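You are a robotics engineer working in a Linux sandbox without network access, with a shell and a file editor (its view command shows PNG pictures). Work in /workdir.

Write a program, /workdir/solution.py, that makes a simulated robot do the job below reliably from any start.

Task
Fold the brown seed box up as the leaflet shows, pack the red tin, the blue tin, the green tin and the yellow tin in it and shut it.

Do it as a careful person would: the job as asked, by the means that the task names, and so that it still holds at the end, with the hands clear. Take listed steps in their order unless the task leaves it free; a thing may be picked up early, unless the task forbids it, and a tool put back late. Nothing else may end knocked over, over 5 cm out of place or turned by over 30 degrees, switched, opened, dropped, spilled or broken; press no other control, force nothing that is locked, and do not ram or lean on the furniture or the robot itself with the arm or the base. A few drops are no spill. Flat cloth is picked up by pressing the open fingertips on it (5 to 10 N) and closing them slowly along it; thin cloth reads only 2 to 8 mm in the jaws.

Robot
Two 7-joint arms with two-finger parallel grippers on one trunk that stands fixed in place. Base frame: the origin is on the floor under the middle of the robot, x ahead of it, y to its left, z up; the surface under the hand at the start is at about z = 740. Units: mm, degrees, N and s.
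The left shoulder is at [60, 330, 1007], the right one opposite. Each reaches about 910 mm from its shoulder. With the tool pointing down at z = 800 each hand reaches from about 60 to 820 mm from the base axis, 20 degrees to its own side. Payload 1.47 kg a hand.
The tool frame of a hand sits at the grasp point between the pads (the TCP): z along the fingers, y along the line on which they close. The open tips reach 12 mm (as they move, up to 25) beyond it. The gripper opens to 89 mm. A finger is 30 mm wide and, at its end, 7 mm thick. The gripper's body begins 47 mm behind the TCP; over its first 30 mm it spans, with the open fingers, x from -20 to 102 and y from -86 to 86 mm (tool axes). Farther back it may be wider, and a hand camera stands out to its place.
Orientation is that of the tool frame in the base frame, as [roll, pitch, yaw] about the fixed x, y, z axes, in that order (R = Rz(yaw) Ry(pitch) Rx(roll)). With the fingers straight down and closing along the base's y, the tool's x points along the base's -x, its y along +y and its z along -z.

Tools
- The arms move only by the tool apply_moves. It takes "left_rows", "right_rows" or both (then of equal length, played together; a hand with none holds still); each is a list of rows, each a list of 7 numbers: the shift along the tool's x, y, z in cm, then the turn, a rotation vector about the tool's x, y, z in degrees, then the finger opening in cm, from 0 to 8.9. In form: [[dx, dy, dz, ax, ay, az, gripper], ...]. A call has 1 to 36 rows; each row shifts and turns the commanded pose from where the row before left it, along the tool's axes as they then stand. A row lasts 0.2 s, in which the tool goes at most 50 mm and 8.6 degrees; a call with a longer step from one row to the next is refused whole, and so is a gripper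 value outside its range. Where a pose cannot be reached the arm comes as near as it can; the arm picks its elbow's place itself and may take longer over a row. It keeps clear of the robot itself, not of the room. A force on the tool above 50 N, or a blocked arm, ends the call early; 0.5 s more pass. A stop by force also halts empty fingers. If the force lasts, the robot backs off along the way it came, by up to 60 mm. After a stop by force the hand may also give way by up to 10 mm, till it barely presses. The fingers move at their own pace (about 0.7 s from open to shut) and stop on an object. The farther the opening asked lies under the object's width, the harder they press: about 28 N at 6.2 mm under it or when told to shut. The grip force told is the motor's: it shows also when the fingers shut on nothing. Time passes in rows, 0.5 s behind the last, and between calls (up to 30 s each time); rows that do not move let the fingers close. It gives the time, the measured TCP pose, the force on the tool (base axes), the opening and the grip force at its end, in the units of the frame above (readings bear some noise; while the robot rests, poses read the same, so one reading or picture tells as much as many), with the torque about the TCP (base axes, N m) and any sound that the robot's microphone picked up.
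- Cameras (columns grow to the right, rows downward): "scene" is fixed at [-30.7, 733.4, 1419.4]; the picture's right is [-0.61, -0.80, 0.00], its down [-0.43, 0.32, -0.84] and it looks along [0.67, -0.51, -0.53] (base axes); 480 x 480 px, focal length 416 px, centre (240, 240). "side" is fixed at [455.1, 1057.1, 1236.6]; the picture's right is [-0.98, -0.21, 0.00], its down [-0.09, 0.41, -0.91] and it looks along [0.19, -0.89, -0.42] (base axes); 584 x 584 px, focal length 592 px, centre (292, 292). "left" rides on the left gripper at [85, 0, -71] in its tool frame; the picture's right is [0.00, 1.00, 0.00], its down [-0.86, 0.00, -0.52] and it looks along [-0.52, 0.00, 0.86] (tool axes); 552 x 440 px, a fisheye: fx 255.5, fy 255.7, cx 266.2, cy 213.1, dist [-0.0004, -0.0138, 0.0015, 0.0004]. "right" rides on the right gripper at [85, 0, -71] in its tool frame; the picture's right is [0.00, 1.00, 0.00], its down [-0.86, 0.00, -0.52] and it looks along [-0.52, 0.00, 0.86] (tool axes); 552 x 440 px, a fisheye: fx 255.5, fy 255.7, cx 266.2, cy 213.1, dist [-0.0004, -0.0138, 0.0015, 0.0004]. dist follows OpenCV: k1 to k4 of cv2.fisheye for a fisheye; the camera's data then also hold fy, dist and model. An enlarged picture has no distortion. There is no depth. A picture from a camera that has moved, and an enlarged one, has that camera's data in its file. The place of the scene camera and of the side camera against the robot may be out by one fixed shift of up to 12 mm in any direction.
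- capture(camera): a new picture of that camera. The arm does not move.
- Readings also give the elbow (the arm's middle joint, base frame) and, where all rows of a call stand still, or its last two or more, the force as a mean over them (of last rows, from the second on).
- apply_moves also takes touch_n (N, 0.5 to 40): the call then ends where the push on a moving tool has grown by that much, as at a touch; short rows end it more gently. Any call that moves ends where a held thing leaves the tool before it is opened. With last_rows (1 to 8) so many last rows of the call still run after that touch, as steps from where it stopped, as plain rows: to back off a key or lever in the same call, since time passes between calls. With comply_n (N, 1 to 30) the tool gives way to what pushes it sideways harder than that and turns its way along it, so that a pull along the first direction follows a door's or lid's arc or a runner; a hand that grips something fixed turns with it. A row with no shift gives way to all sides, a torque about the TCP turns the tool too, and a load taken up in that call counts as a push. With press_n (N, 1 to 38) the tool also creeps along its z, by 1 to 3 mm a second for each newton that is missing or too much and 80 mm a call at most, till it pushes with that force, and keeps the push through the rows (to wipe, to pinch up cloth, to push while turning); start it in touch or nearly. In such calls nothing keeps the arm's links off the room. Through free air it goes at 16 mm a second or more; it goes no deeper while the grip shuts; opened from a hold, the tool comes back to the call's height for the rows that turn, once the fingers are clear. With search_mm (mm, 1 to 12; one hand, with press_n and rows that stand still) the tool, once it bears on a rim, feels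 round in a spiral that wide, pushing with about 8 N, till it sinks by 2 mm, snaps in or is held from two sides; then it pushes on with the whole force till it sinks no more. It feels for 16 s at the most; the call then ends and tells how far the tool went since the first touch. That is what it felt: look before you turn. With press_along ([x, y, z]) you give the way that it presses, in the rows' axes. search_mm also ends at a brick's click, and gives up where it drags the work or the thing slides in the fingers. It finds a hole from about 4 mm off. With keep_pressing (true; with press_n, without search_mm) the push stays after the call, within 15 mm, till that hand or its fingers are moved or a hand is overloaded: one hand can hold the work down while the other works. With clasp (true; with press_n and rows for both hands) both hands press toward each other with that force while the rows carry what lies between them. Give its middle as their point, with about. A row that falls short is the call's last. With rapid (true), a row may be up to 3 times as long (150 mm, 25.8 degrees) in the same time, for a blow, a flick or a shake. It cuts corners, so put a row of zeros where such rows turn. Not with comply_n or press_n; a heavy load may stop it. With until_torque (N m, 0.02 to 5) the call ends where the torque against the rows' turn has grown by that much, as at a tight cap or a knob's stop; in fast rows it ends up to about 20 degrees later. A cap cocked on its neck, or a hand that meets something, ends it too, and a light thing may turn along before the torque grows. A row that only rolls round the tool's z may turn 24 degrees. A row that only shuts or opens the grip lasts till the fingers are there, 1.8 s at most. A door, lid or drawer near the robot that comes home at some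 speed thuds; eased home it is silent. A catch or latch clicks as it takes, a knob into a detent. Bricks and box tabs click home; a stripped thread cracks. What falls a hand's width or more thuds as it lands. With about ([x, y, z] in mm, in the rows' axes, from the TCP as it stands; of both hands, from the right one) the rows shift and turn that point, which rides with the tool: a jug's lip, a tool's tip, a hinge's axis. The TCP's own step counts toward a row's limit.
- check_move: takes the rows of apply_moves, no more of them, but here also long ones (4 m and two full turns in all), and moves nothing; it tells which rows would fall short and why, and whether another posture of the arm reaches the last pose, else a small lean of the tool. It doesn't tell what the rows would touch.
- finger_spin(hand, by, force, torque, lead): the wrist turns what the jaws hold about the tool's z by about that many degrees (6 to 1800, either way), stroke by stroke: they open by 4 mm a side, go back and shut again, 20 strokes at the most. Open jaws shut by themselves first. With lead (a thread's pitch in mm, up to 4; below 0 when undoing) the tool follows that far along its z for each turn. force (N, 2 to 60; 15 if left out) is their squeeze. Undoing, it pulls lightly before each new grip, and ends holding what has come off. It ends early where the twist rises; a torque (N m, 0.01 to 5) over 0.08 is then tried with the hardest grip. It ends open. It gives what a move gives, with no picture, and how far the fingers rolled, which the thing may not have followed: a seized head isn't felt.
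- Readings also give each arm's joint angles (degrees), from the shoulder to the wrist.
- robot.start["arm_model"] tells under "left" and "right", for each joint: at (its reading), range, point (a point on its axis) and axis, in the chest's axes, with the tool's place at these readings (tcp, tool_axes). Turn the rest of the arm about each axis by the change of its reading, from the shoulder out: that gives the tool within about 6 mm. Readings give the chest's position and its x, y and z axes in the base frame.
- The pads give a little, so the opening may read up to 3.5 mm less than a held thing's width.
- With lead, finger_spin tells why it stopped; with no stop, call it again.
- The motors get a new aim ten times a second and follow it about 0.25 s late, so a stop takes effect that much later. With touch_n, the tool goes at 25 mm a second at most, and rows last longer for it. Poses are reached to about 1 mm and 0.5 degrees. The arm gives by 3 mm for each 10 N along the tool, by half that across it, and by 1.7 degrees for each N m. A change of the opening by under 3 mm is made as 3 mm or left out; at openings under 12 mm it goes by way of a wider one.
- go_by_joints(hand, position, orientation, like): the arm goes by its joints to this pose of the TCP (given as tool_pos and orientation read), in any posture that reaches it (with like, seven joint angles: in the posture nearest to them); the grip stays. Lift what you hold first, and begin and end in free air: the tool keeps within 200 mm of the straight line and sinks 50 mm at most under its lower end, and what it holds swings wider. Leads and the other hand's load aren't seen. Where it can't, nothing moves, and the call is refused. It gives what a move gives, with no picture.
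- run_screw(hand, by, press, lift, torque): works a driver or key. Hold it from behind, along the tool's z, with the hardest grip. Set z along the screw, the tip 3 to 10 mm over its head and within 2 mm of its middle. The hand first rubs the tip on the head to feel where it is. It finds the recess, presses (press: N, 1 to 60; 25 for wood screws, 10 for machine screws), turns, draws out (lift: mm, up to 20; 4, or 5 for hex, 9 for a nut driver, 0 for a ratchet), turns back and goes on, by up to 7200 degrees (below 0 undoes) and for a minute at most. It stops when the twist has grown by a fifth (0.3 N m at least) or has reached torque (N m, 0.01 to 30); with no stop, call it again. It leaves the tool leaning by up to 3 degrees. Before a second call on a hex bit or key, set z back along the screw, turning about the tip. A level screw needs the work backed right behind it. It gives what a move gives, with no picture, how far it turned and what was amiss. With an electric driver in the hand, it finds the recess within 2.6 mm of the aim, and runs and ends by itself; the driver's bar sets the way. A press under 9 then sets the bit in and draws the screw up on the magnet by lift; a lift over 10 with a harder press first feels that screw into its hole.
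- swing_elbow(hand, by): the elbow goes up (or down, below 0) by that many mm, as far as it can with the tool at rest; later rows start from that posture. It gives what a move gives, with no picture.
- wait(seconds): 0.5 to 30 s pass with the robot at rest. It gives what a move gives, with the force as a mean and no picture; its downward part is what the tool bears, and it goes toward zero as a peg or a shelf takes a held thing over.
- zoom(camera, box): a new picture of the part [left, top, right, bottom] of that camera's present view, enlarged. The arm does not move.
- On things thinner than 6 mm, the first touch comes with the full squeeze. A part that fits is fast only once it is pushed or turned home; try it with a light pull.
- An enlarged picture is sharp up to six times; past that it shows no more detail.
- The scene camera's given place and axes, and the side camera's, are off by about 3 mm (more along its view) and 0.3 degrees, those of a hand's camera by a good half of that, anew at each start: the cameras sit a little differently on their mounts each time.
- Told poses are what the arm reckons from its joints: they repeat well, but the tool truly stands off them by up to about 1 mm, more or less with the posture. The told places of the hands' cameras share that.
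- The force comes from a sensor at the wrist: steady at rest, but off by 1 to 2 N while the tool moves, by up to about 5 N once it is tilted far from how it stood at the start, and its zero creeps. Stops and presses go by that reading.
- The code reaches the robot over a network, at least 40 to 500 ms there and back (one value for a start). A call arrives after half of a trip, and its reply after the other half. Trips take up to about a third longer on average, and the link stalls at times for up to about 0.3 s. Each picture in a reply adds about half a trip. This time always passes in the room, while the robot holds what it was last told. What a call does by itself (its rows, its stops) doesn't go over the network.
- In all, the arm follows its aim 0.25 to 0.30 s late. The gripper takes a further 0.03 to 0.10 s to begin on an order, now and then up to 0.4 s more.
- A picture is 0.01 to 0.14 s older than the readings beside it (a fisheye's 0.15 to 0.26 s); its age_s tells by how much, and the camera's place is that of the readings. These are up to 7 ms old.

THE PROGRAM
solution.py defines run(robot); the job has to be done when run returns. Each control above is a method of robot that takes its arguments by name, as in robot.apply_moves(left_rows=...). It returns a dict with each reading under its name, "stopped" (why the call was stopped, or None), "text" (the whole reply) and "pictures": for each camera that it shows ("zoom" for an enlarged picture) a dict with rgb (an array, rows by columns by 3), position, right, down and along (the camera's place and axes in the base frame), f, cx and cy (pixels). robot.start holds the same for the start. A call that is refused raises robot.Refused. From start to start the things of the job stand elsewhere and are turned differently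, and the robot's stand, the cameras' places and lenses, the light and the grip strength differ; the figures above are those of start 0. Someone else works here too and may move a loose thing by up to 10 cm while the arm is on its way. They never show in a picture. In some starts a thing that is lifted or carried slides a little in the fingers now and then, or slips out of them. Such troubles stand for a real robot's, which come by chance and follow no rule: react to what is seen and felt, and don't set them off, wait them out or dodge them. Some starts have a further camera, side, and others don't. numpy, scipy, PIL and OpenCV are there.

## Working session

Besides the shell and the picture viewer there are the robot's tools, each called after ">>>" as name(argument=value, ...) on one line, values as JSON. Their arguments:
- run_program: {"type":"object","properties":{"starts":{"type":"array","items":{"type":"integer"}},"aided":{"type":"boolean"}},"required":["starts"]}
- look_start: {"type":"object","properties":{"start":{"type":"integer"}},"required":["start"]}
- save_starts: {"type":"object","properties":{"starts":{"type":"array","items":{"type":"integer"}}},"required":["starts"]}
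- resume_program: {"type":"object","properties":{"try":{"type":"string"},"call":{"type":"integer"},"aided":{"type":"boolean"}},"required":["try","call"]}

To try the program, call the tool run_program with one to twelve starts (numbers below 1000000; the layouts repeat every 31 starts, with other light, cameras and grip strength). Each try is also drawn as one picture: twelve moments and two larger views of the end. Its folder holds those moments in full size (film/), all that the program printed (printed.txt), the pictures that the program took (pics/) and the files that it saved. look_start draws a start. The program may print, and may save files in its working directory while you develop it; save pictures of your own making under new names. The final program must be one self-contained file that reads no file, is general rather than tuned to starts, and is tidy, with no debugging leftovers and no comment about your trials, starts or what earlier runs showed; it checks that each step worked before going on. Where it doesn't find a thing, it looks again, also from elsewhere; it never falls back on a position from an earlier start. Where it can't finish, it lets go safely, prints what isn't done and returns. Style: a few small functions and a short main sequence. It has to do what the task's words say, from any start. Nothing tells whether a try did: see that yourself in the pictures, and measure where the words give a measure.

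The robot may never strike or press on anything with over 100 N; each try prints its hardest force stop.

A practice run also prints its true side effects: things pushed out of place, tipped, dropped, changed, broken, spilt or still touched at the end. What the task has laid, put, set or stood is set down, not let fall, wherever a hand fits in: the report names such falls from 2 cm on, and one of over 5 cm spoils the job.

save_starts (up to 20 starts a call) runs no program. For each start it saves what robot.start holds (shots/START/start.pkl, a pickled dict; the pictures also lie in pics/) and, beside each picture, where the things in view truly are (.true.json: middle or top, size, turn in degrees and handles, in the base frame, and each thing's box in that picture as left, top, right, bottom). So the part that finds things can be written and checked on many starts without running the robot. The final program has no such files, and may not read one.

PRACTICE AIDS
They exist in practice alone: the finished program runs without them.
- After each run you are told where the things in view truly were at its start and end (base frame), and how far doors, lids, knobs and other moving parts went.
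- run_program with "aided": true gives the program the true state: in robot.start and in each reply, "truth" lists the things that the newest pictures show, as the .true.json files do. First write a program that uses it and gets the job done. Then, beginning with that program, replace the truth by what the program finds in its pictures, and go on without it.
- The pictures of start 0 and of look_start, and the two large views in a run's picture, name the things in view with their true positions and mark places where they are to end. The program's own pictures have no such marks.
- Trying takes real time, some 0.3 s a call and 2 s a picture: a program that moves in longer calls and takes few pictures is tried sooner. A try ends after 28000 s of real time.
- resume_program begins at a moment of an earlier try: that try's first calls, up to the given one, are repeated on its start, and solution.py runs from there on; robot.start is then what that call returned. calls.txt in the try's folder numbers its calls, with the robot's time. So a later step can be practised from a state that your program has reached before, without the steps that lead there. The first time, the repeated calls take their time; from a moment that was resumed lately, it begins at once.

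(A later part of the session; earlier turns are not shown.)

View /workdir/view/a.png

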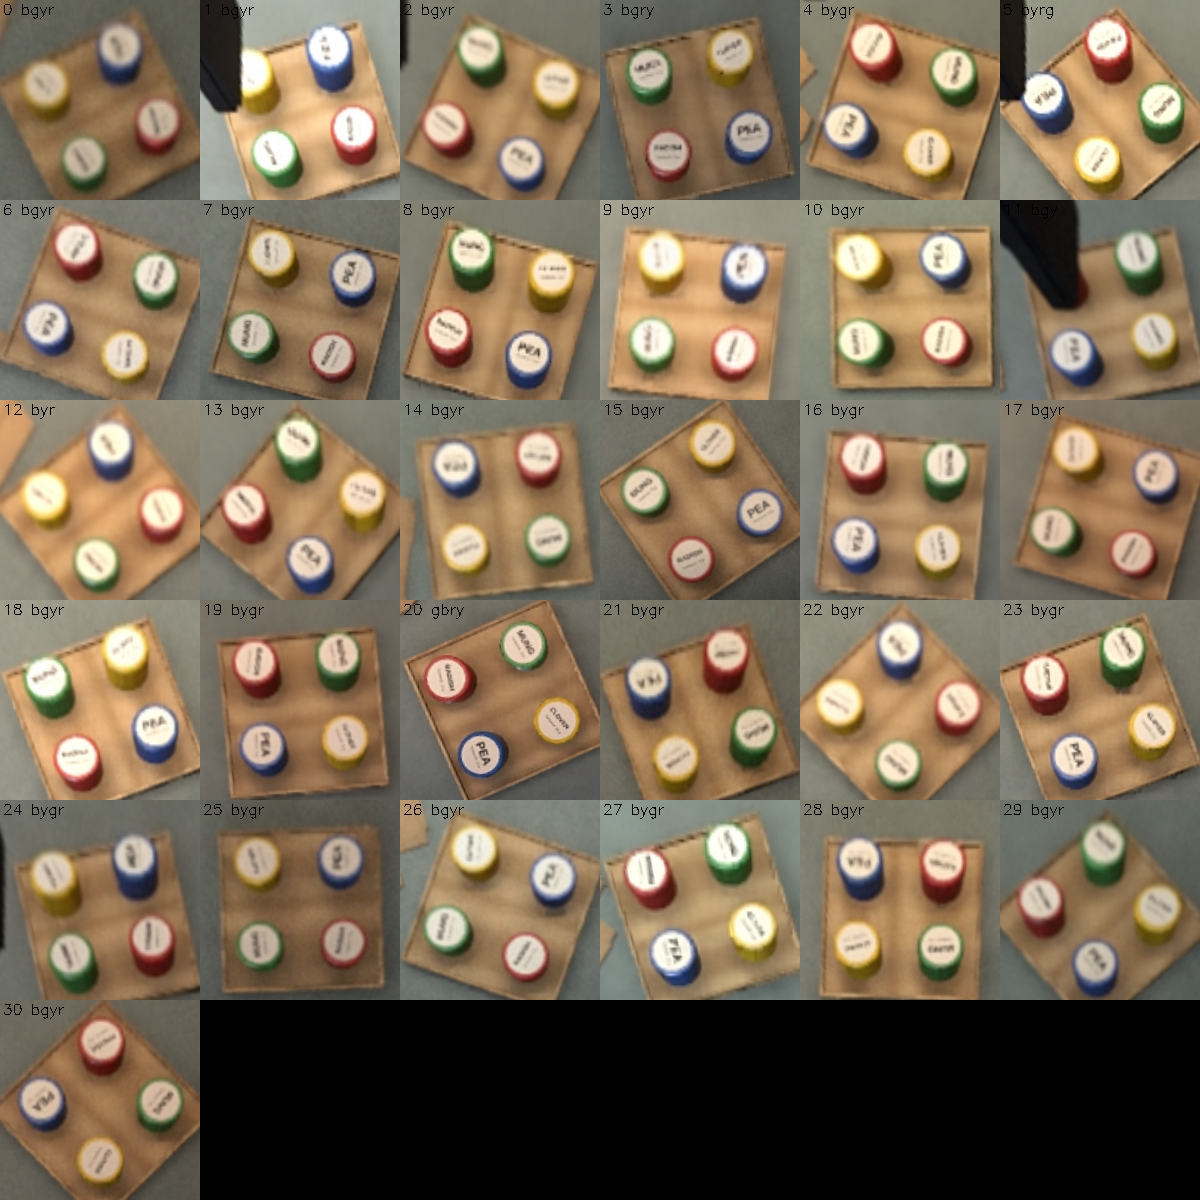

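```bash
cd /workdir && ls && wc -l src/*.py
```

```text
__pycache__
dev
pics
runs
shots
solution.py
src
start0
view
  196 src/1_base.py
  335 src/2_see.py
  755 src/3_job.py
 1286 total
```

```bash
cd /workdir && cat src/1_base.py
```

```text
"""Folds the seed box up from its flat blank, packs the four tins in it and shuts it.

Card can't be picked off a bare table, so each panel is brought over the table's front edge and
lifted from below while the other hand holds the box down. Card springs back, so every crease is
folded well past the angle at which it is to rest. Units are mm, degrees and N.
"""
from contextlib import contextmanager, suppress

import cv2
import numpy as np
from scipy import ndimage
from scipy.optimize import least_squares
from scipy.spatial.transform import Rotation

TABLE = 740.0
HANDS = ('left', 'right')
OTHER = {'left': 'right', 'right': 'left'}
OUTWARD = {'left': 1, 'right': -1}
WRIST_MIDDLE = {'left': -30, 'right': 40}
POSTURE = {'left': [0, 0, 0, 130, 0, 55, 95], 'right': [20, 15, 15, 125, 0, 50, 120]}
X, Y, Z = np.eye(3)


class Trouble(Exception):
    """A step that could not be brought about."""


# ---------------------------------------------------------------- geometry

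def unit(v):
    v = np.asarray(v, float)
    return v / np.maximum(np.linalg.norm(v, axis=-1, keepdims=True), 1e-9)


def sin(degrees):
    return np.sin(np.radians(degrees))


def cos(degrees):
    return np.cos(np.radians(degrees))


def frame(position=(0, 0, 0), axes=np.eye(3)):
    T = np.eye(4)
    T[:3, :3], T[:3, 3] = axes, position
    return T


def turn(axis, degrees, about=(0, 0, 0)):
    R = cv2.Rodrigues(unit(axis) * np.radians(degrees))[0]
    return frame(about - R @ about, R)


def moved(T, points):
    return np.asarray(points, float) @ T[:3, :3].T + T[:3, 3]


def raised(T, height):
    return frame(Z * height) @ T


def wrap(degrees):
    return (degrees + 180) % 360 - 180


def step_between(A, B):
    """The shift and the rotation vector that lead from pose A to pose B, in A's axes."""
    D = np.linalg.inv(A) @ B
    return D[:3, 3], Rotation.from_matrix(D[:3, :3]).as_rotvec(degrees=True)


def pointing(along, camera):
    """Tool axes with the fingers along one direction and the hand's camera toward another."""
    z, y = unit(along), unit(np.cross(along, camera))
    return np.column_stack([np.cross(y, z), y, z])


def tilted(to_x, to_y, camera):
    """Tool axes of a hand that leans from the upright toward x and toward y."""
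    return pointing([-sin(to_x) / cos(to_x), -sin(to_y) / cos(to_y), -1], camera)


def leaning(toward, degrees):
    """Tool axes of a hand that leans toward the side on which its camera is."""
    return pointing(-unit(toward) * sin(degrees) - Z * cos(degrees), toward)


def tip_at(point, axes, across=0, pad=0, opening=0):
    """The tool pose that puts a fingertip on a point.

    across is the place along the tip's 30 mm width; pad (1 or -1) picks one of the open fingers."""
    length = np.interp(opening, [0, 20, 30, 45, 60, 75, 89], [24.2, 25.1, 24.9, 23.3, 21, 17, 12.1])
    return frame(point - axes @ [across, pad * opening / 2, length], axes)


def swing_and_twist(hand, T):
    """A tool's lean from straight down, and its turn from the middle of the wrist's range."""
    swing = unit(np.cross(-Z, T[:3, 2])) * np.degrees(np.arccos(np.clip(-T[2, 2], -1, 1)))
    x = Rotation.from_rotvec(-swing, degrees=True).apply(T[:3, 0])
    return np.append(swing, wrap(np.degrees(np.arctan2(x[1], x[0])) - WRIST_MIDDLE[hand]))


def wrist_path(hand, A, B):
    """Poses from A to B that turn the hand the way round that its wrist allows."""
    ends = [np.append(T[:3, 3], swing_and_twist(hand, T)) for T in (A, B)]
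    return [frame(v[:3]) @ turn(v[3:6], np.linalg.norm(v[3:6])) @ turn(Z, v[6] + WRIST_MIDDLE[hand]) @ turn(X, 180)
            for v in np.linspace(*ends, 4)[1:]]


# ---------------------------------------------------------------- arms

class Arms:
    """Moves the hands through poses given in the base frame."""

    def __init__(self, robot):
        self.robot, self.now = robot, robot.start
        self.aim = {hand: self.pose(hand) for hand in HANDS}
        self.jaw = {hand: min(self.width(hand), 89) for hand in HANDS}
        self.clicks = 0

    def pose(self, hand):
        axes = Rotation.from_euler('xyz', self.now[hand + '_orientation'], degrees=True).as_matrix()
        return frame(self.now[hand + '_tool_pos'], axes)

    def force(self, hand):
        return np.array(self.now[hand + '_wrist_force'])

    def width(self, hand):
        return self.now[hand + '_width']

    def wait(self, seconds):
        self.now = self.robot.wait(seconds=seconds)

    def rows_to(self, goals, step):
        """Rows for both hands, of equal number, that lead to one waypoint each."""
        ends = dict(self.aim)
        for hand, goal in goals.items():
            ends[hand], self.jaw[hand] = goal if isinstance(goal, tuple) else (goal, self.jaw[hand])
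        steps = {hand: step_between(self.aim[hand], ends[hand]) for hand in HANDS}
        n = 1 + int(max(max(np.linalg.norm(s) / step, np.linalg.norm(r) / 8.4) for s, r in steps.values()))
        self.aim = ends
        return {hand: [[*Rotation.from_rotvec(-r * i / n, degrees=True).apply(s / n / 10).tolist(),
                        *(r / n).tolist(), float(self.jaw[hand]) / 10] for i in range(n)]
                for hand, (s, r) in steps.items()}

    def move(self, paths, step=20, **options):
        """Runs hands through lists of waypoints, each a pose or (pose, opening), by step mm a row.

        A hand without a path keeps its aim, and so its push."""
        legs = [self.rows_to(dict(zip(paths, goals)), step) for goals in zip(*paths.values())]
        rows = {hand + '_rows': [row for leg in legs for row in leg[hand]] for hand in HANDS}
        for first in range(0, len(rows['left_rows']), 36):
            self.now = self.robot.apply_moves(**{key: rows[key][first:first + 36] for key in rows}, **options)
            self.clicks += self.now['text'].partition('heard:')[2].count('click')
            if self.now['stopped']:
                self.aim = {hand: self.pose(hand) for hand in HANDS}
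                if 'as was asked' in self.now['stopped']:
                    return
                raise Trouble(self.now['stopped'])

    def travel(self, goals):
        """Takes hands to waypoints through free air, and sees that they arrive."""
        for _ in range(3):
            paths = {}
            for hand, goal in goals.items():
                T, opening = goal if isinstance(goal, tuple) else (goal, 0)
                paths[hand] = [(P, opening) for P in wrist_path(hand, self.aim[hand], T)]
            self.move(paths, step=45)
            misses = {hand: max(map(np.linalg.norm, step_between(self.aim[hand], self.pose(hand)))) for hand in goals}
            self.aim.update({hand: self.pose(hand) for hand in goals if misses[hand] > 2})
            if max(misses.values()) <= 2:
                return
        if max(misses.values()) > 25:
            raise Trouble('a hand cannot get to where it is needed')

    def shift(self, hand, by, step=20, **options):
        self.move({hand: [frame(by) @ self.aim[hand]] * 2}, step, **options)

    def grip(self, hand, opening):
        self.move({hand: [(self.aim[hand], opening)] * 4})
        return self.width(hand)

    def press(self, hand, force, unloaded):
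        """Makes a hand that is in touch push straight down with this force."""
        for wanted in (0.6 * force, force, force):
            excess = self.force(hand) - unloaded - Z * wanted
            self.shift(hand, np.clip(excess * [0.3, 0.3, 0.5], -6, 6), step=3)
        if (self.force(hand) - unloaded)[2] < force / 2:
            raise Trouble('the hand finds nothing to press on')

    def rearrange(self, hand, T):
        """Goes to a pose by the joints, into a posture far from the joints' limits."""
        angles = Rotation.from_matrix(T[:3, :3]).as_euler('xyz', degrees=True)
        self.now = self.robot.go_by_joints(hand=hand, position=T[:3, 3].tolist(), orientation=angles.tolist(),
                                           like=POSTURE[hand])
        self.aim = {each: self.pose(each) for each in HANDS}
```

```bash
cd /workdir && sed -n 1,360p src/3_job.py
```

```text
# ---------------------------------------------------------------- looking and holding

class Job:
    """The arms, the cameras and what has been seen so far."""

    def __init__(self, robot):
        self.arms, self.eyes, self.box = Arms(robot), Eyes(robot), Box()
        self.edge = self.room = None
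        self.middle = np.array([520, 170, TABLE])
        self.in_work = []

    def find_box(self, views, creases=()):
        """Places the box, and measures these creases, by some views; tells whether it was found."""
        box = self.box

        def judged(pose, angles, scanned=()):
            pose, angles = fit_box(views, pose, angles, self.edge)
            for panel in scanned:
                angles[panel] = scan_crease(views, pose, angles, self.edge, panel)
                pose, angles = fit_box(views, pose, angles, self.edge)
            return agreement(views, pose, angles, self.edge), pose, angles

        found = [] if box.pose is None else [judged(box.pose, box.angles, creases)]
        if not found or found[0][0] < 0.85:
            found += [judged(pose, box.angles) for pose in search_box(views, box.angles, self.edge)]
        share, pose, angles = max(found, key=lambda candidate: candidate[0])
        if share > 0.7:
            box.pose = pose
            box.angles.update({panel: angles[panel] for panel in creases})
        return share > 0.7

    def look(self, hands=HANDS, creases=()):
        """Looks for the box with these hands' cameras; if need be from higher up, and with the scene camera."""
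        self.arms.wait(0.5)
        for cameras in (hands, hands, (*hands, 'scene')):
            views = [self.eyes.view(camera) for camera in cameras]
            if self.find_box(views, creases):
                return views
            self.arms.travel({hand: frame([0, 20 * OUTWARD[hand], 45]) @ self.arms.aim[hand] for hand in hands})
        raise Trouble('the box is nowhere to be seen')

    def aside(self, hand, spread=170):
        """A pose out of the other hand's way, from which the camera overlooks the table."""
        out = OUTWARD[hand] * Y
        return tip_at(self.middle + spread * out + 180 * Z, leaning(out, 10))

    def watch(self, *hands, y=0, creases=()):
        """Lifts hands to their own sides of the box and looks at it from there."""
        centre = self.box.point([0, y, 115])
        self.arms.travel({hand: tip_at(centre + 120 * OUTWARD[hand] * Y, leaning(OUTWARD[hand] * Y, 22))
                          for hand in hands})
        return self.look(hands, creases)

    def overlook(self, creases=()):
        self.arms.travel({hand: self.aside(hand) for hand in HANDS})
        return self.look(HANDS, creases)

    def clearance(self, points):
        cells = np.moveaxis((points - GROUND[0, 0])[..., :2] / CELL, -1, 0)
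        return ndimage.map_coordinates(self.room, cells, order=1, mode='nearest')


def survey(job):
    """Finds the table's edge, the blank and the free room on the table."""
    arms = job.arms
    first = [job.eyes.view(camera) for camera in (*HANDS, 'scene')]
    job.edge = table_edge(first[:2])
    for hand in HANDS:
        arms.rearrange(hand, job.aside(hand))
    views = job.overlook()
    job.edge = table_edge(views)
    job.room = free_room(first + views, job.box, job.edge)


def calibrate(job):
    """Learns how the hands' cameras sit on their mounts, by seeing the blank with the hands turned two ways."""
    job.arms.travel({hand: tip_at(job.box.point([0, 90, 140]) + 110 * OUTWARD[hand] * Y, tilted(0, 15 * OUTWARD[hand], X))
                     for hand in HANDS})
    views, before = job.look(), job.box.pose
    views += job.watch(*HANDS, y=40)
    if not is_at(job.box, before, 12):
        raise Trouble('the blank has been moved')
    job.eyes.mounts = mount_errors(views, job.box.pose, job.edge)
    job.look()


@contextmanager
def holding(job, hand, way, axes, force=20, across=15):
    """A closed hand comes in along a way of points, pins the card at the last, and afterwards leaves again."""
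    path = [job.box.tip(point, axes, across) for point in way]
    job.arms.travel({hand: path[0]})
    unloaded = job.arms.force(hand)
    job.arms.move({hand: path[1:-1] + [raised(path[-1][0], z) for z in (9, 5, 2, -1, -4)]})
    job.arms.press(hand, force, unloaded)
    yield
    job.arms.move({hand: [raised(path[-1][0], 9)] + path[-2::-1]}, step=12)


@contextmanager
def holding_base(job, hand, toward=(1, 0), y=0):
    """One hand pins the base, and the other one looks whether the box is still where it was seen."""
    sign, before = job.box.side_of(hand), job.box.pose
    with holding(job, hand, [(20 * sign, y, 75), (20 * sign, y, 3)], leaning([sign * toward[0], toward[1], 0], 22)):
        job.watch(OTHER[hand])
        if not is_at(job.box, before, 12, 6):
            raise Trouble('the box has been moved')
        yield


def crease(job, hand, panel, rest, fold, y=0):
    """Folds a panel, each time a little further, until it is seen to rest near enough to an angle."""
    job.in_work = [panel]
    for further in (0, 5, 10, None):
        if job.box.angles[panel] >= rest - 13:
            return
        if further is None:
            raise Trouble(f'the {panel} does not stay folded')
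        fold(further)
        job.box.angles[panel] = rest
        job.watch(hand, y=y, creases=[panel])


def outer_face(hinge, outward, angle, radius, off=0, inward=Z):
    """A point on (or off) the outside of a panel that is folded from outward toward inward by an angle."""
    along, normal = cos(angle) * outward + sin(angle) * inward, sin(angle) * outward - cos(angle) * inward
    return hinge + radius * along + (HALF_CARD + off) * normal


# ---------------------------------------------------------------- moving the box

def station(job, x, yaw, part):
    """The pose at this x and yaw, nearest to the middle of the work, at which a panel has room beside it."""
    for y in job.middle[1] + np.arange(0, 70, 5):
        if job.clearance(moved(placed((x, y, yaw)), part)).min() > 12:
            break
    return np.array([x, y, yaw])


def plan_route(job, goal):
    """Frames that lead the box to a goal, clear of other things and with its weight over the table."""
    pose = job.box.pose
    start, end = (moved(placed(p), BALANCE) for p in (pose, goal))
    turned = (goal[2] - pose[2] + 150) % 360 - 150
    rim = (border_points(panel_frames((0, 0, 0), job.box.angles))[::5] - BALANCE) @ [1, 1j, 0]

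    def route(via):
        return np.vstack([np.linspace([*start[:2], 0], via, 11)[:-1], np.linspace(via, [*end[:2], turned], 11)])

    def cost(via):
        x, y, yaw = route(via).T
        swept = (x + 1j * y)[:, None] + np.exp(1j * np.radians(pose[2] + yaw))[:, None] * rim
        room = job.clearance(np.stack([swept.real, swept.imag, 0 * swept.real], -1))
        return abs(np.diff(swept, axis=0)).max(axis=1).sum() + 0.2 * (np.maximum(0, 25 - room.min(axis=1)) ** 2).sum()

    vias = [(x, y, share * turned) for x in job.edge + np.arange(55, 200, 20)
            for y in job.middle[1] + np.arange(-60, 150, 20) for share in np.linspace(0, 1, 6)]
    best = min(vias + [(*(start + end)[:2] / 2, turned / 2)], key=cost)
    return [placed((x, y, pose[2] + yaw)) @ frame(-BALANCE) for x, y, yaw in route(best)]


def drag_spots(job, frames):
    """Two spots on the blank, far apart, that stay over the table and in the hands' reach along the frames."""
    flat = max(job.box.angles.values()) < 10
    spots = np.array([(x, y, 3) for x in range(-90, 91, 15) for y in range(-125, 251, 15)
                      if (abs(x) <= 75 and 170 < y < 225) or (flat and (abs(x) <= 45 or abs(y) < 90))])
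    tracks = np.array([moved(T, spots) for T in frames])
    usable = {hand: ((tracks[..., 0] > job.edge + 30)
                     & (np.hypot(tracks[..., 0] - 60, tracks[..., 1] - 245 * OUTWARD[hand]) < 665)).all(axis=0)
              for hand in HANDS}
    apart = (tracks[:, :, None, 1] - tracks[:, None, :, 1]).min(axis=0)
    off_balance = np.linalg.norm((spots[:, None] + spots[None]) / 2 - BALANCE, axis=-1)
    merit = np.where(usable['left'][:, None] & usable['right'] & (apart > 110), np.minimum(apart, 220) - off_balance / 2, -np.inf)
    pair = np.unravel_index(np.argmax(merit), merit.shape)
    return dict(zip(HANDS, spots[list(pair)])) if np.isfinite(merit.max()) else None


def is_at(box, goal, within=6, degrees=3):
    return np.hypot(*(box.pose - goal)[:2]) < within and abs(wrap(box.pose[2] - goal[2])) < degrees


def length_of(track):
    return np.linalg.norm(np.diff(track, axis=0), axis=1).sum()


def drag_tracks(job, goal):
    """The ways of two spots on the blank along as much of its route as one stroke can cover."""
    frames = plan_route(job, goal)
    for end in range(len(frames), 1, -1):
        spots = drag_spots(job, frames[:end]) or {}
        tracks = {hand: np.array([moved(T, spot) for T in frames[:end]]) for hand, spot in spots.items()}
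        if tracks and max(map(length_of, tracks.values())) < 190:
            return tracks
    raise Trouble('the blank lies out of reach')


def drag(arms, tracks):
    """Presses two fingertips on the card and draws them along. The card lags, so they overshoot at both ends."""
    paths = {}
    for hand, track in tracks.items():
        stretched = track + (track - track.mean(axis=0)) * (0.2 + 8 / max(length_of(track), 14))
        paths[hand] = [tip_at(point, leaning(OUTWARD[hand] * Y, 20), 15) for point in stretched]
    arms.travel({hand: raised(paths[hand][0], 60) for hand in HANDS})
    unloaded = {hand: arms.force(hand)[2] for hand in HANDS}
    arms.move({hand: [raised(paths[hand][0], z) for z in (9, 5, 2, -1, -3, -5, -5)] for hand in HANDS})
    depth = {hand: 5 + np.clip((10 + unloaded[hand] - arms.force(hand)[2]) / 2, -3, 3) for hand in HANDS}
    arms.move({hand: [raised(T, -depth[hand]) for T in paths[hand]] for hand in HANDS})
    arms.move({hand: [raised(paths[hand][-1], 60)] for hand in HANDS})


def drag_to_edge(job):
    """Slides the blank until its front end overhangs the table, unless it lies there."""
    goal = station(job, job.edge + 35, -90, [(148, y, 0) for y in range(-30, 130, 10)])
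    for stroke in range(16):
        if is_at(job.box, goal, 5 if stroke else 13, 3 if stroke else 5):
            return
        drag(job.arms, drag_tracks(job, goal))
        job.overlook()
    raise Trouble('the blank does not slide to the edge of the table')


def carry(job, goal):
    """The left hand takes the tray by a side wall and moves it, just clear of the table, to a pose."""
    arms, box = job.arms, job.box
    hold = tip_at((81.5, 30, 10), tilted(0, 0, -Y))
    for _ in range(5):
        if is_at(box, goal, 10, 4):
            return
        frames = plan_route(job, goal)
        arms.travel({'right': job.aside('right', 330), 'left': (raised(frames[0] @ hold, 60), 30)})
        arms.move({'left': [frames[0] @ hold]}, step=15)
        if 1 < arms.grip('left', 0) < 6:
            arms.move({'left': [raised(T @ hold, 8) for T in frames] + [frames[-1] @ hold]}, step=15)
        arms.grip('left', 30)
        arms.shift('left', 70 * Z)
        job.watch(*HANDS, y=40)
    raise Trouble('the tray does not get to its place')


# ---------------------------------------------------------------- folding

def fold_flank(job, hand, part, y_lift, y_push, top, seconds):
    """Lifts a side or a lid wing where it overhangs the table, then pushes it over from behind."""
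    box, sign = job.box, job.box.side_of(hand)
    hinge, rim = corners(flank(1, part))[0, 0], corners(flank(1, part))[:, 0].max()

    def finger(angle, y, off=0, beside=0):
        axes = leaning(sign * X, np.interp(angle, [110, 160], [25, 5]))
        radius, past = (rim - hinge, 10) if angle < 65 else (rim - hinge - 8.5, 0)
        point = outer_face([sign * (hinge + beside), y, HALF_CARD], sign * X, angle, radius, off)
        return box.tip(point + past * axes[:, 2], axes, -15)[0]

    now, lifted = box.angles[flank(sign, part)], top / 2
    if now < 30:
        path = [finger(now, y_lift, beside=14)] + [finger(a, y_lift) for a in np.arange(now, lifted, 7)]
        path += [finger(lifted - 27, y, 3) for y in (y_lift, y_push)]
        now = lifted - 17
    else:
        path = [finger(now, y_push, beside=14)]
    job.arms.travel({hand: raised(path[0], 70)})
    job.arms.move({hand: path + [finger(a, y_push) for a in [*np.arange(now, top - 20, 8), *np.linspace(top - 20, top, 9)]]})
    job.arms.wait(seconds)
    clear = finger(66, y_push, 12)
    job.arms.move({hand: [finger(a, y_push) for a in np.arange(top - 20, 70, -15)] + [clear, raised(clear, 50)]})


def raise_side(job, hand):
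    sign = job.box.side_of(hand)

    def fold(further):
        fold_flank(job, hand, 'side', -58, -10, 170 + further, 15)
        # The ears meet the table on the way, which bends them back.
        job.box.angles.update({flank(sign, ear): -42 for ear in ('front ear', 'back ear')})

    crease(job, hand, flank(sign, 'side'), 95, fold)


def fold_ear(job, hand, end, top):
    """Sweeps the front (end -1) or back (end 1) ear of a raised side round into the box."""
    box, sign = job.box, job.box.side_of(hand)

    def finger(angle, off=0):
        hinge = [sign * (80 + np.interp(angle, [30, 80], [16, -18])),
                 end * (74.7 + np.interp(angle, [-20, 20], [-8, 8])) - 1.5, 18]
        point = outer_face(hinge, end * Y, angle, 34.5 - 1.5 * end, off, -sign * X)
        return box.tip(point, tilted(15 * sign, 15 * (end < 0), sign * X))[0]

    now = min(60, box.angles[flank(sign, 'back ear' if end > 0 else 'front ear')] - 10)
    job.arms.travel({hand: raised(finger(now, 14), 50)})
    job.arms.move({hand: [finger(now, 14)] + [finger(a) for a in [*np.arange(now, top, 10), top]]}, step=15)
    job.arms.wait(4)
    job.arms.move({hand: [finger(top - 20), finger(top - 40), raised(finger(top - 40), 50)]}, step=15)


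def square_side(job, hand):
    """Nudges a side upright again, since folding its ears levers it open."""
    sign = job.box.side_of(hand)
    path = [job.box.tip((sign * x, 0, z), leaning(sign * X, 25), -15) for x, z in ((108, 70), (108, 32), (80.5, 32))]
    job.arms.travel({hand: path[0]})
    job.arms.move({hand: path[1:] + path[-1:] * 4 + path[1::-1]}, step=12)


def turn_ears_in(job, hand):
    sign = job.box.side_of(hand)
    crease(job, hand, flank(sign, 'back ear'), 90, lambda further: fold_ear(job, hand, 1, 172 + further))
    square_side(job, hand)
    crease(job, hand, flank(sign, 'front ear'), 83, lambda further: fold_ear(job, hand, -1, 155 + further))
    square_side(job, hand)


def lift_from_beside(job, hand, under, reach_in, top, let_go):
    """Slips a slanting finger under an overhanging panel from the side, and folds the panel up to an angle.

    under(angle, off) is the fingertip's place at x = 0."""
    sign = job.box.side_of(hand)

    def finger(angle, x=reach_in, off=0):
        return job.box.tip(under(angle, off) + sign * x * X, leaning(sign * X, 45), -15)[0]

    beside, leaving = finger(0, reach_in + 45, 8), finger(let_go, reach_in + 55, 8)
    job.arms.travel({hand: raised(beside, 95)})
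    job.arms.move({hand: [beside, finger(0, off=8)] + [finger(a) for a in np.linspace(0, top, 16)]})
    job.arms.wait(2)
    job.arms.move({hand: [finger(a) for a in np.linspace(top, let_go, 7)]
                   + [finger(let_go, off=8), leaving, raised(leaving, max(0, TABLE + 95 - leaving[2, 3]))]})


def raise_front_wall(job, hand):
    def under(angle, off):
        return outer_face([0, -86.5, -18.5], -Y, angle, np.interp(angle, [0, 60], [22, 42]), off)

    crease(job, hand, 'front wall', 46, lambda _: lift_from_beside(job, hand, under, 62, 90, 40))


def at_front_wall(box, y, z, opening=0, lean=25):
    """The waypoint with the inner finger's pad at this place, counted from the front wall's crease."""
    return box.tip((40, y - 76.5, z), tilted(0, -lean, X), pad=-1, opening=opening)


def inner_wall_spot(front, top, inner):
    """Where the pad lies on the inner wall, next to a tab, at these angles."""
    hinge = outer_face(outer_face(HALF_CARD * Z, -Y, front, 43, -HALF_CARD), -Y, front + top, 7, -HALF_CARD)
    slope = front + top + inner
    return outer_face(hinge, -Y, slope, np.interp(slope, [100, 180], [32, 37]), 7 * max(0, sin(slope + 25)))[1:]


def rolling(box, stages, opening):
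    """The path of a fingertip that takes front wall, wall top and inner wall through these triples of angles."""
    return [at_front_wall(box, *inner_wall_spot(*angles), opening)
            for a, b in zip(stages, stages[1:]) for angles in np.linspace(a, b, 5)]


def crease_wall_top(job, hand):
    """Pushes the front wall upright and its top over. The fingers stay shut, as one alone would give way."""
    arms, box = job.arms, job.box
    arms.travel({hand: at_front_wall(box, -85, 110, lean=0)})
    arms.travel({hand: at_front_wall(box, -88, 42, lean=0)})
    arms.move({hand: [at_front_wall(box, -89 * cos(a) - 9, 89 * sin(a) - 7.5, lean=np.interp(a, [35, 80], [0, 20]))
                      for a in range(30, 86, 5)]})
```

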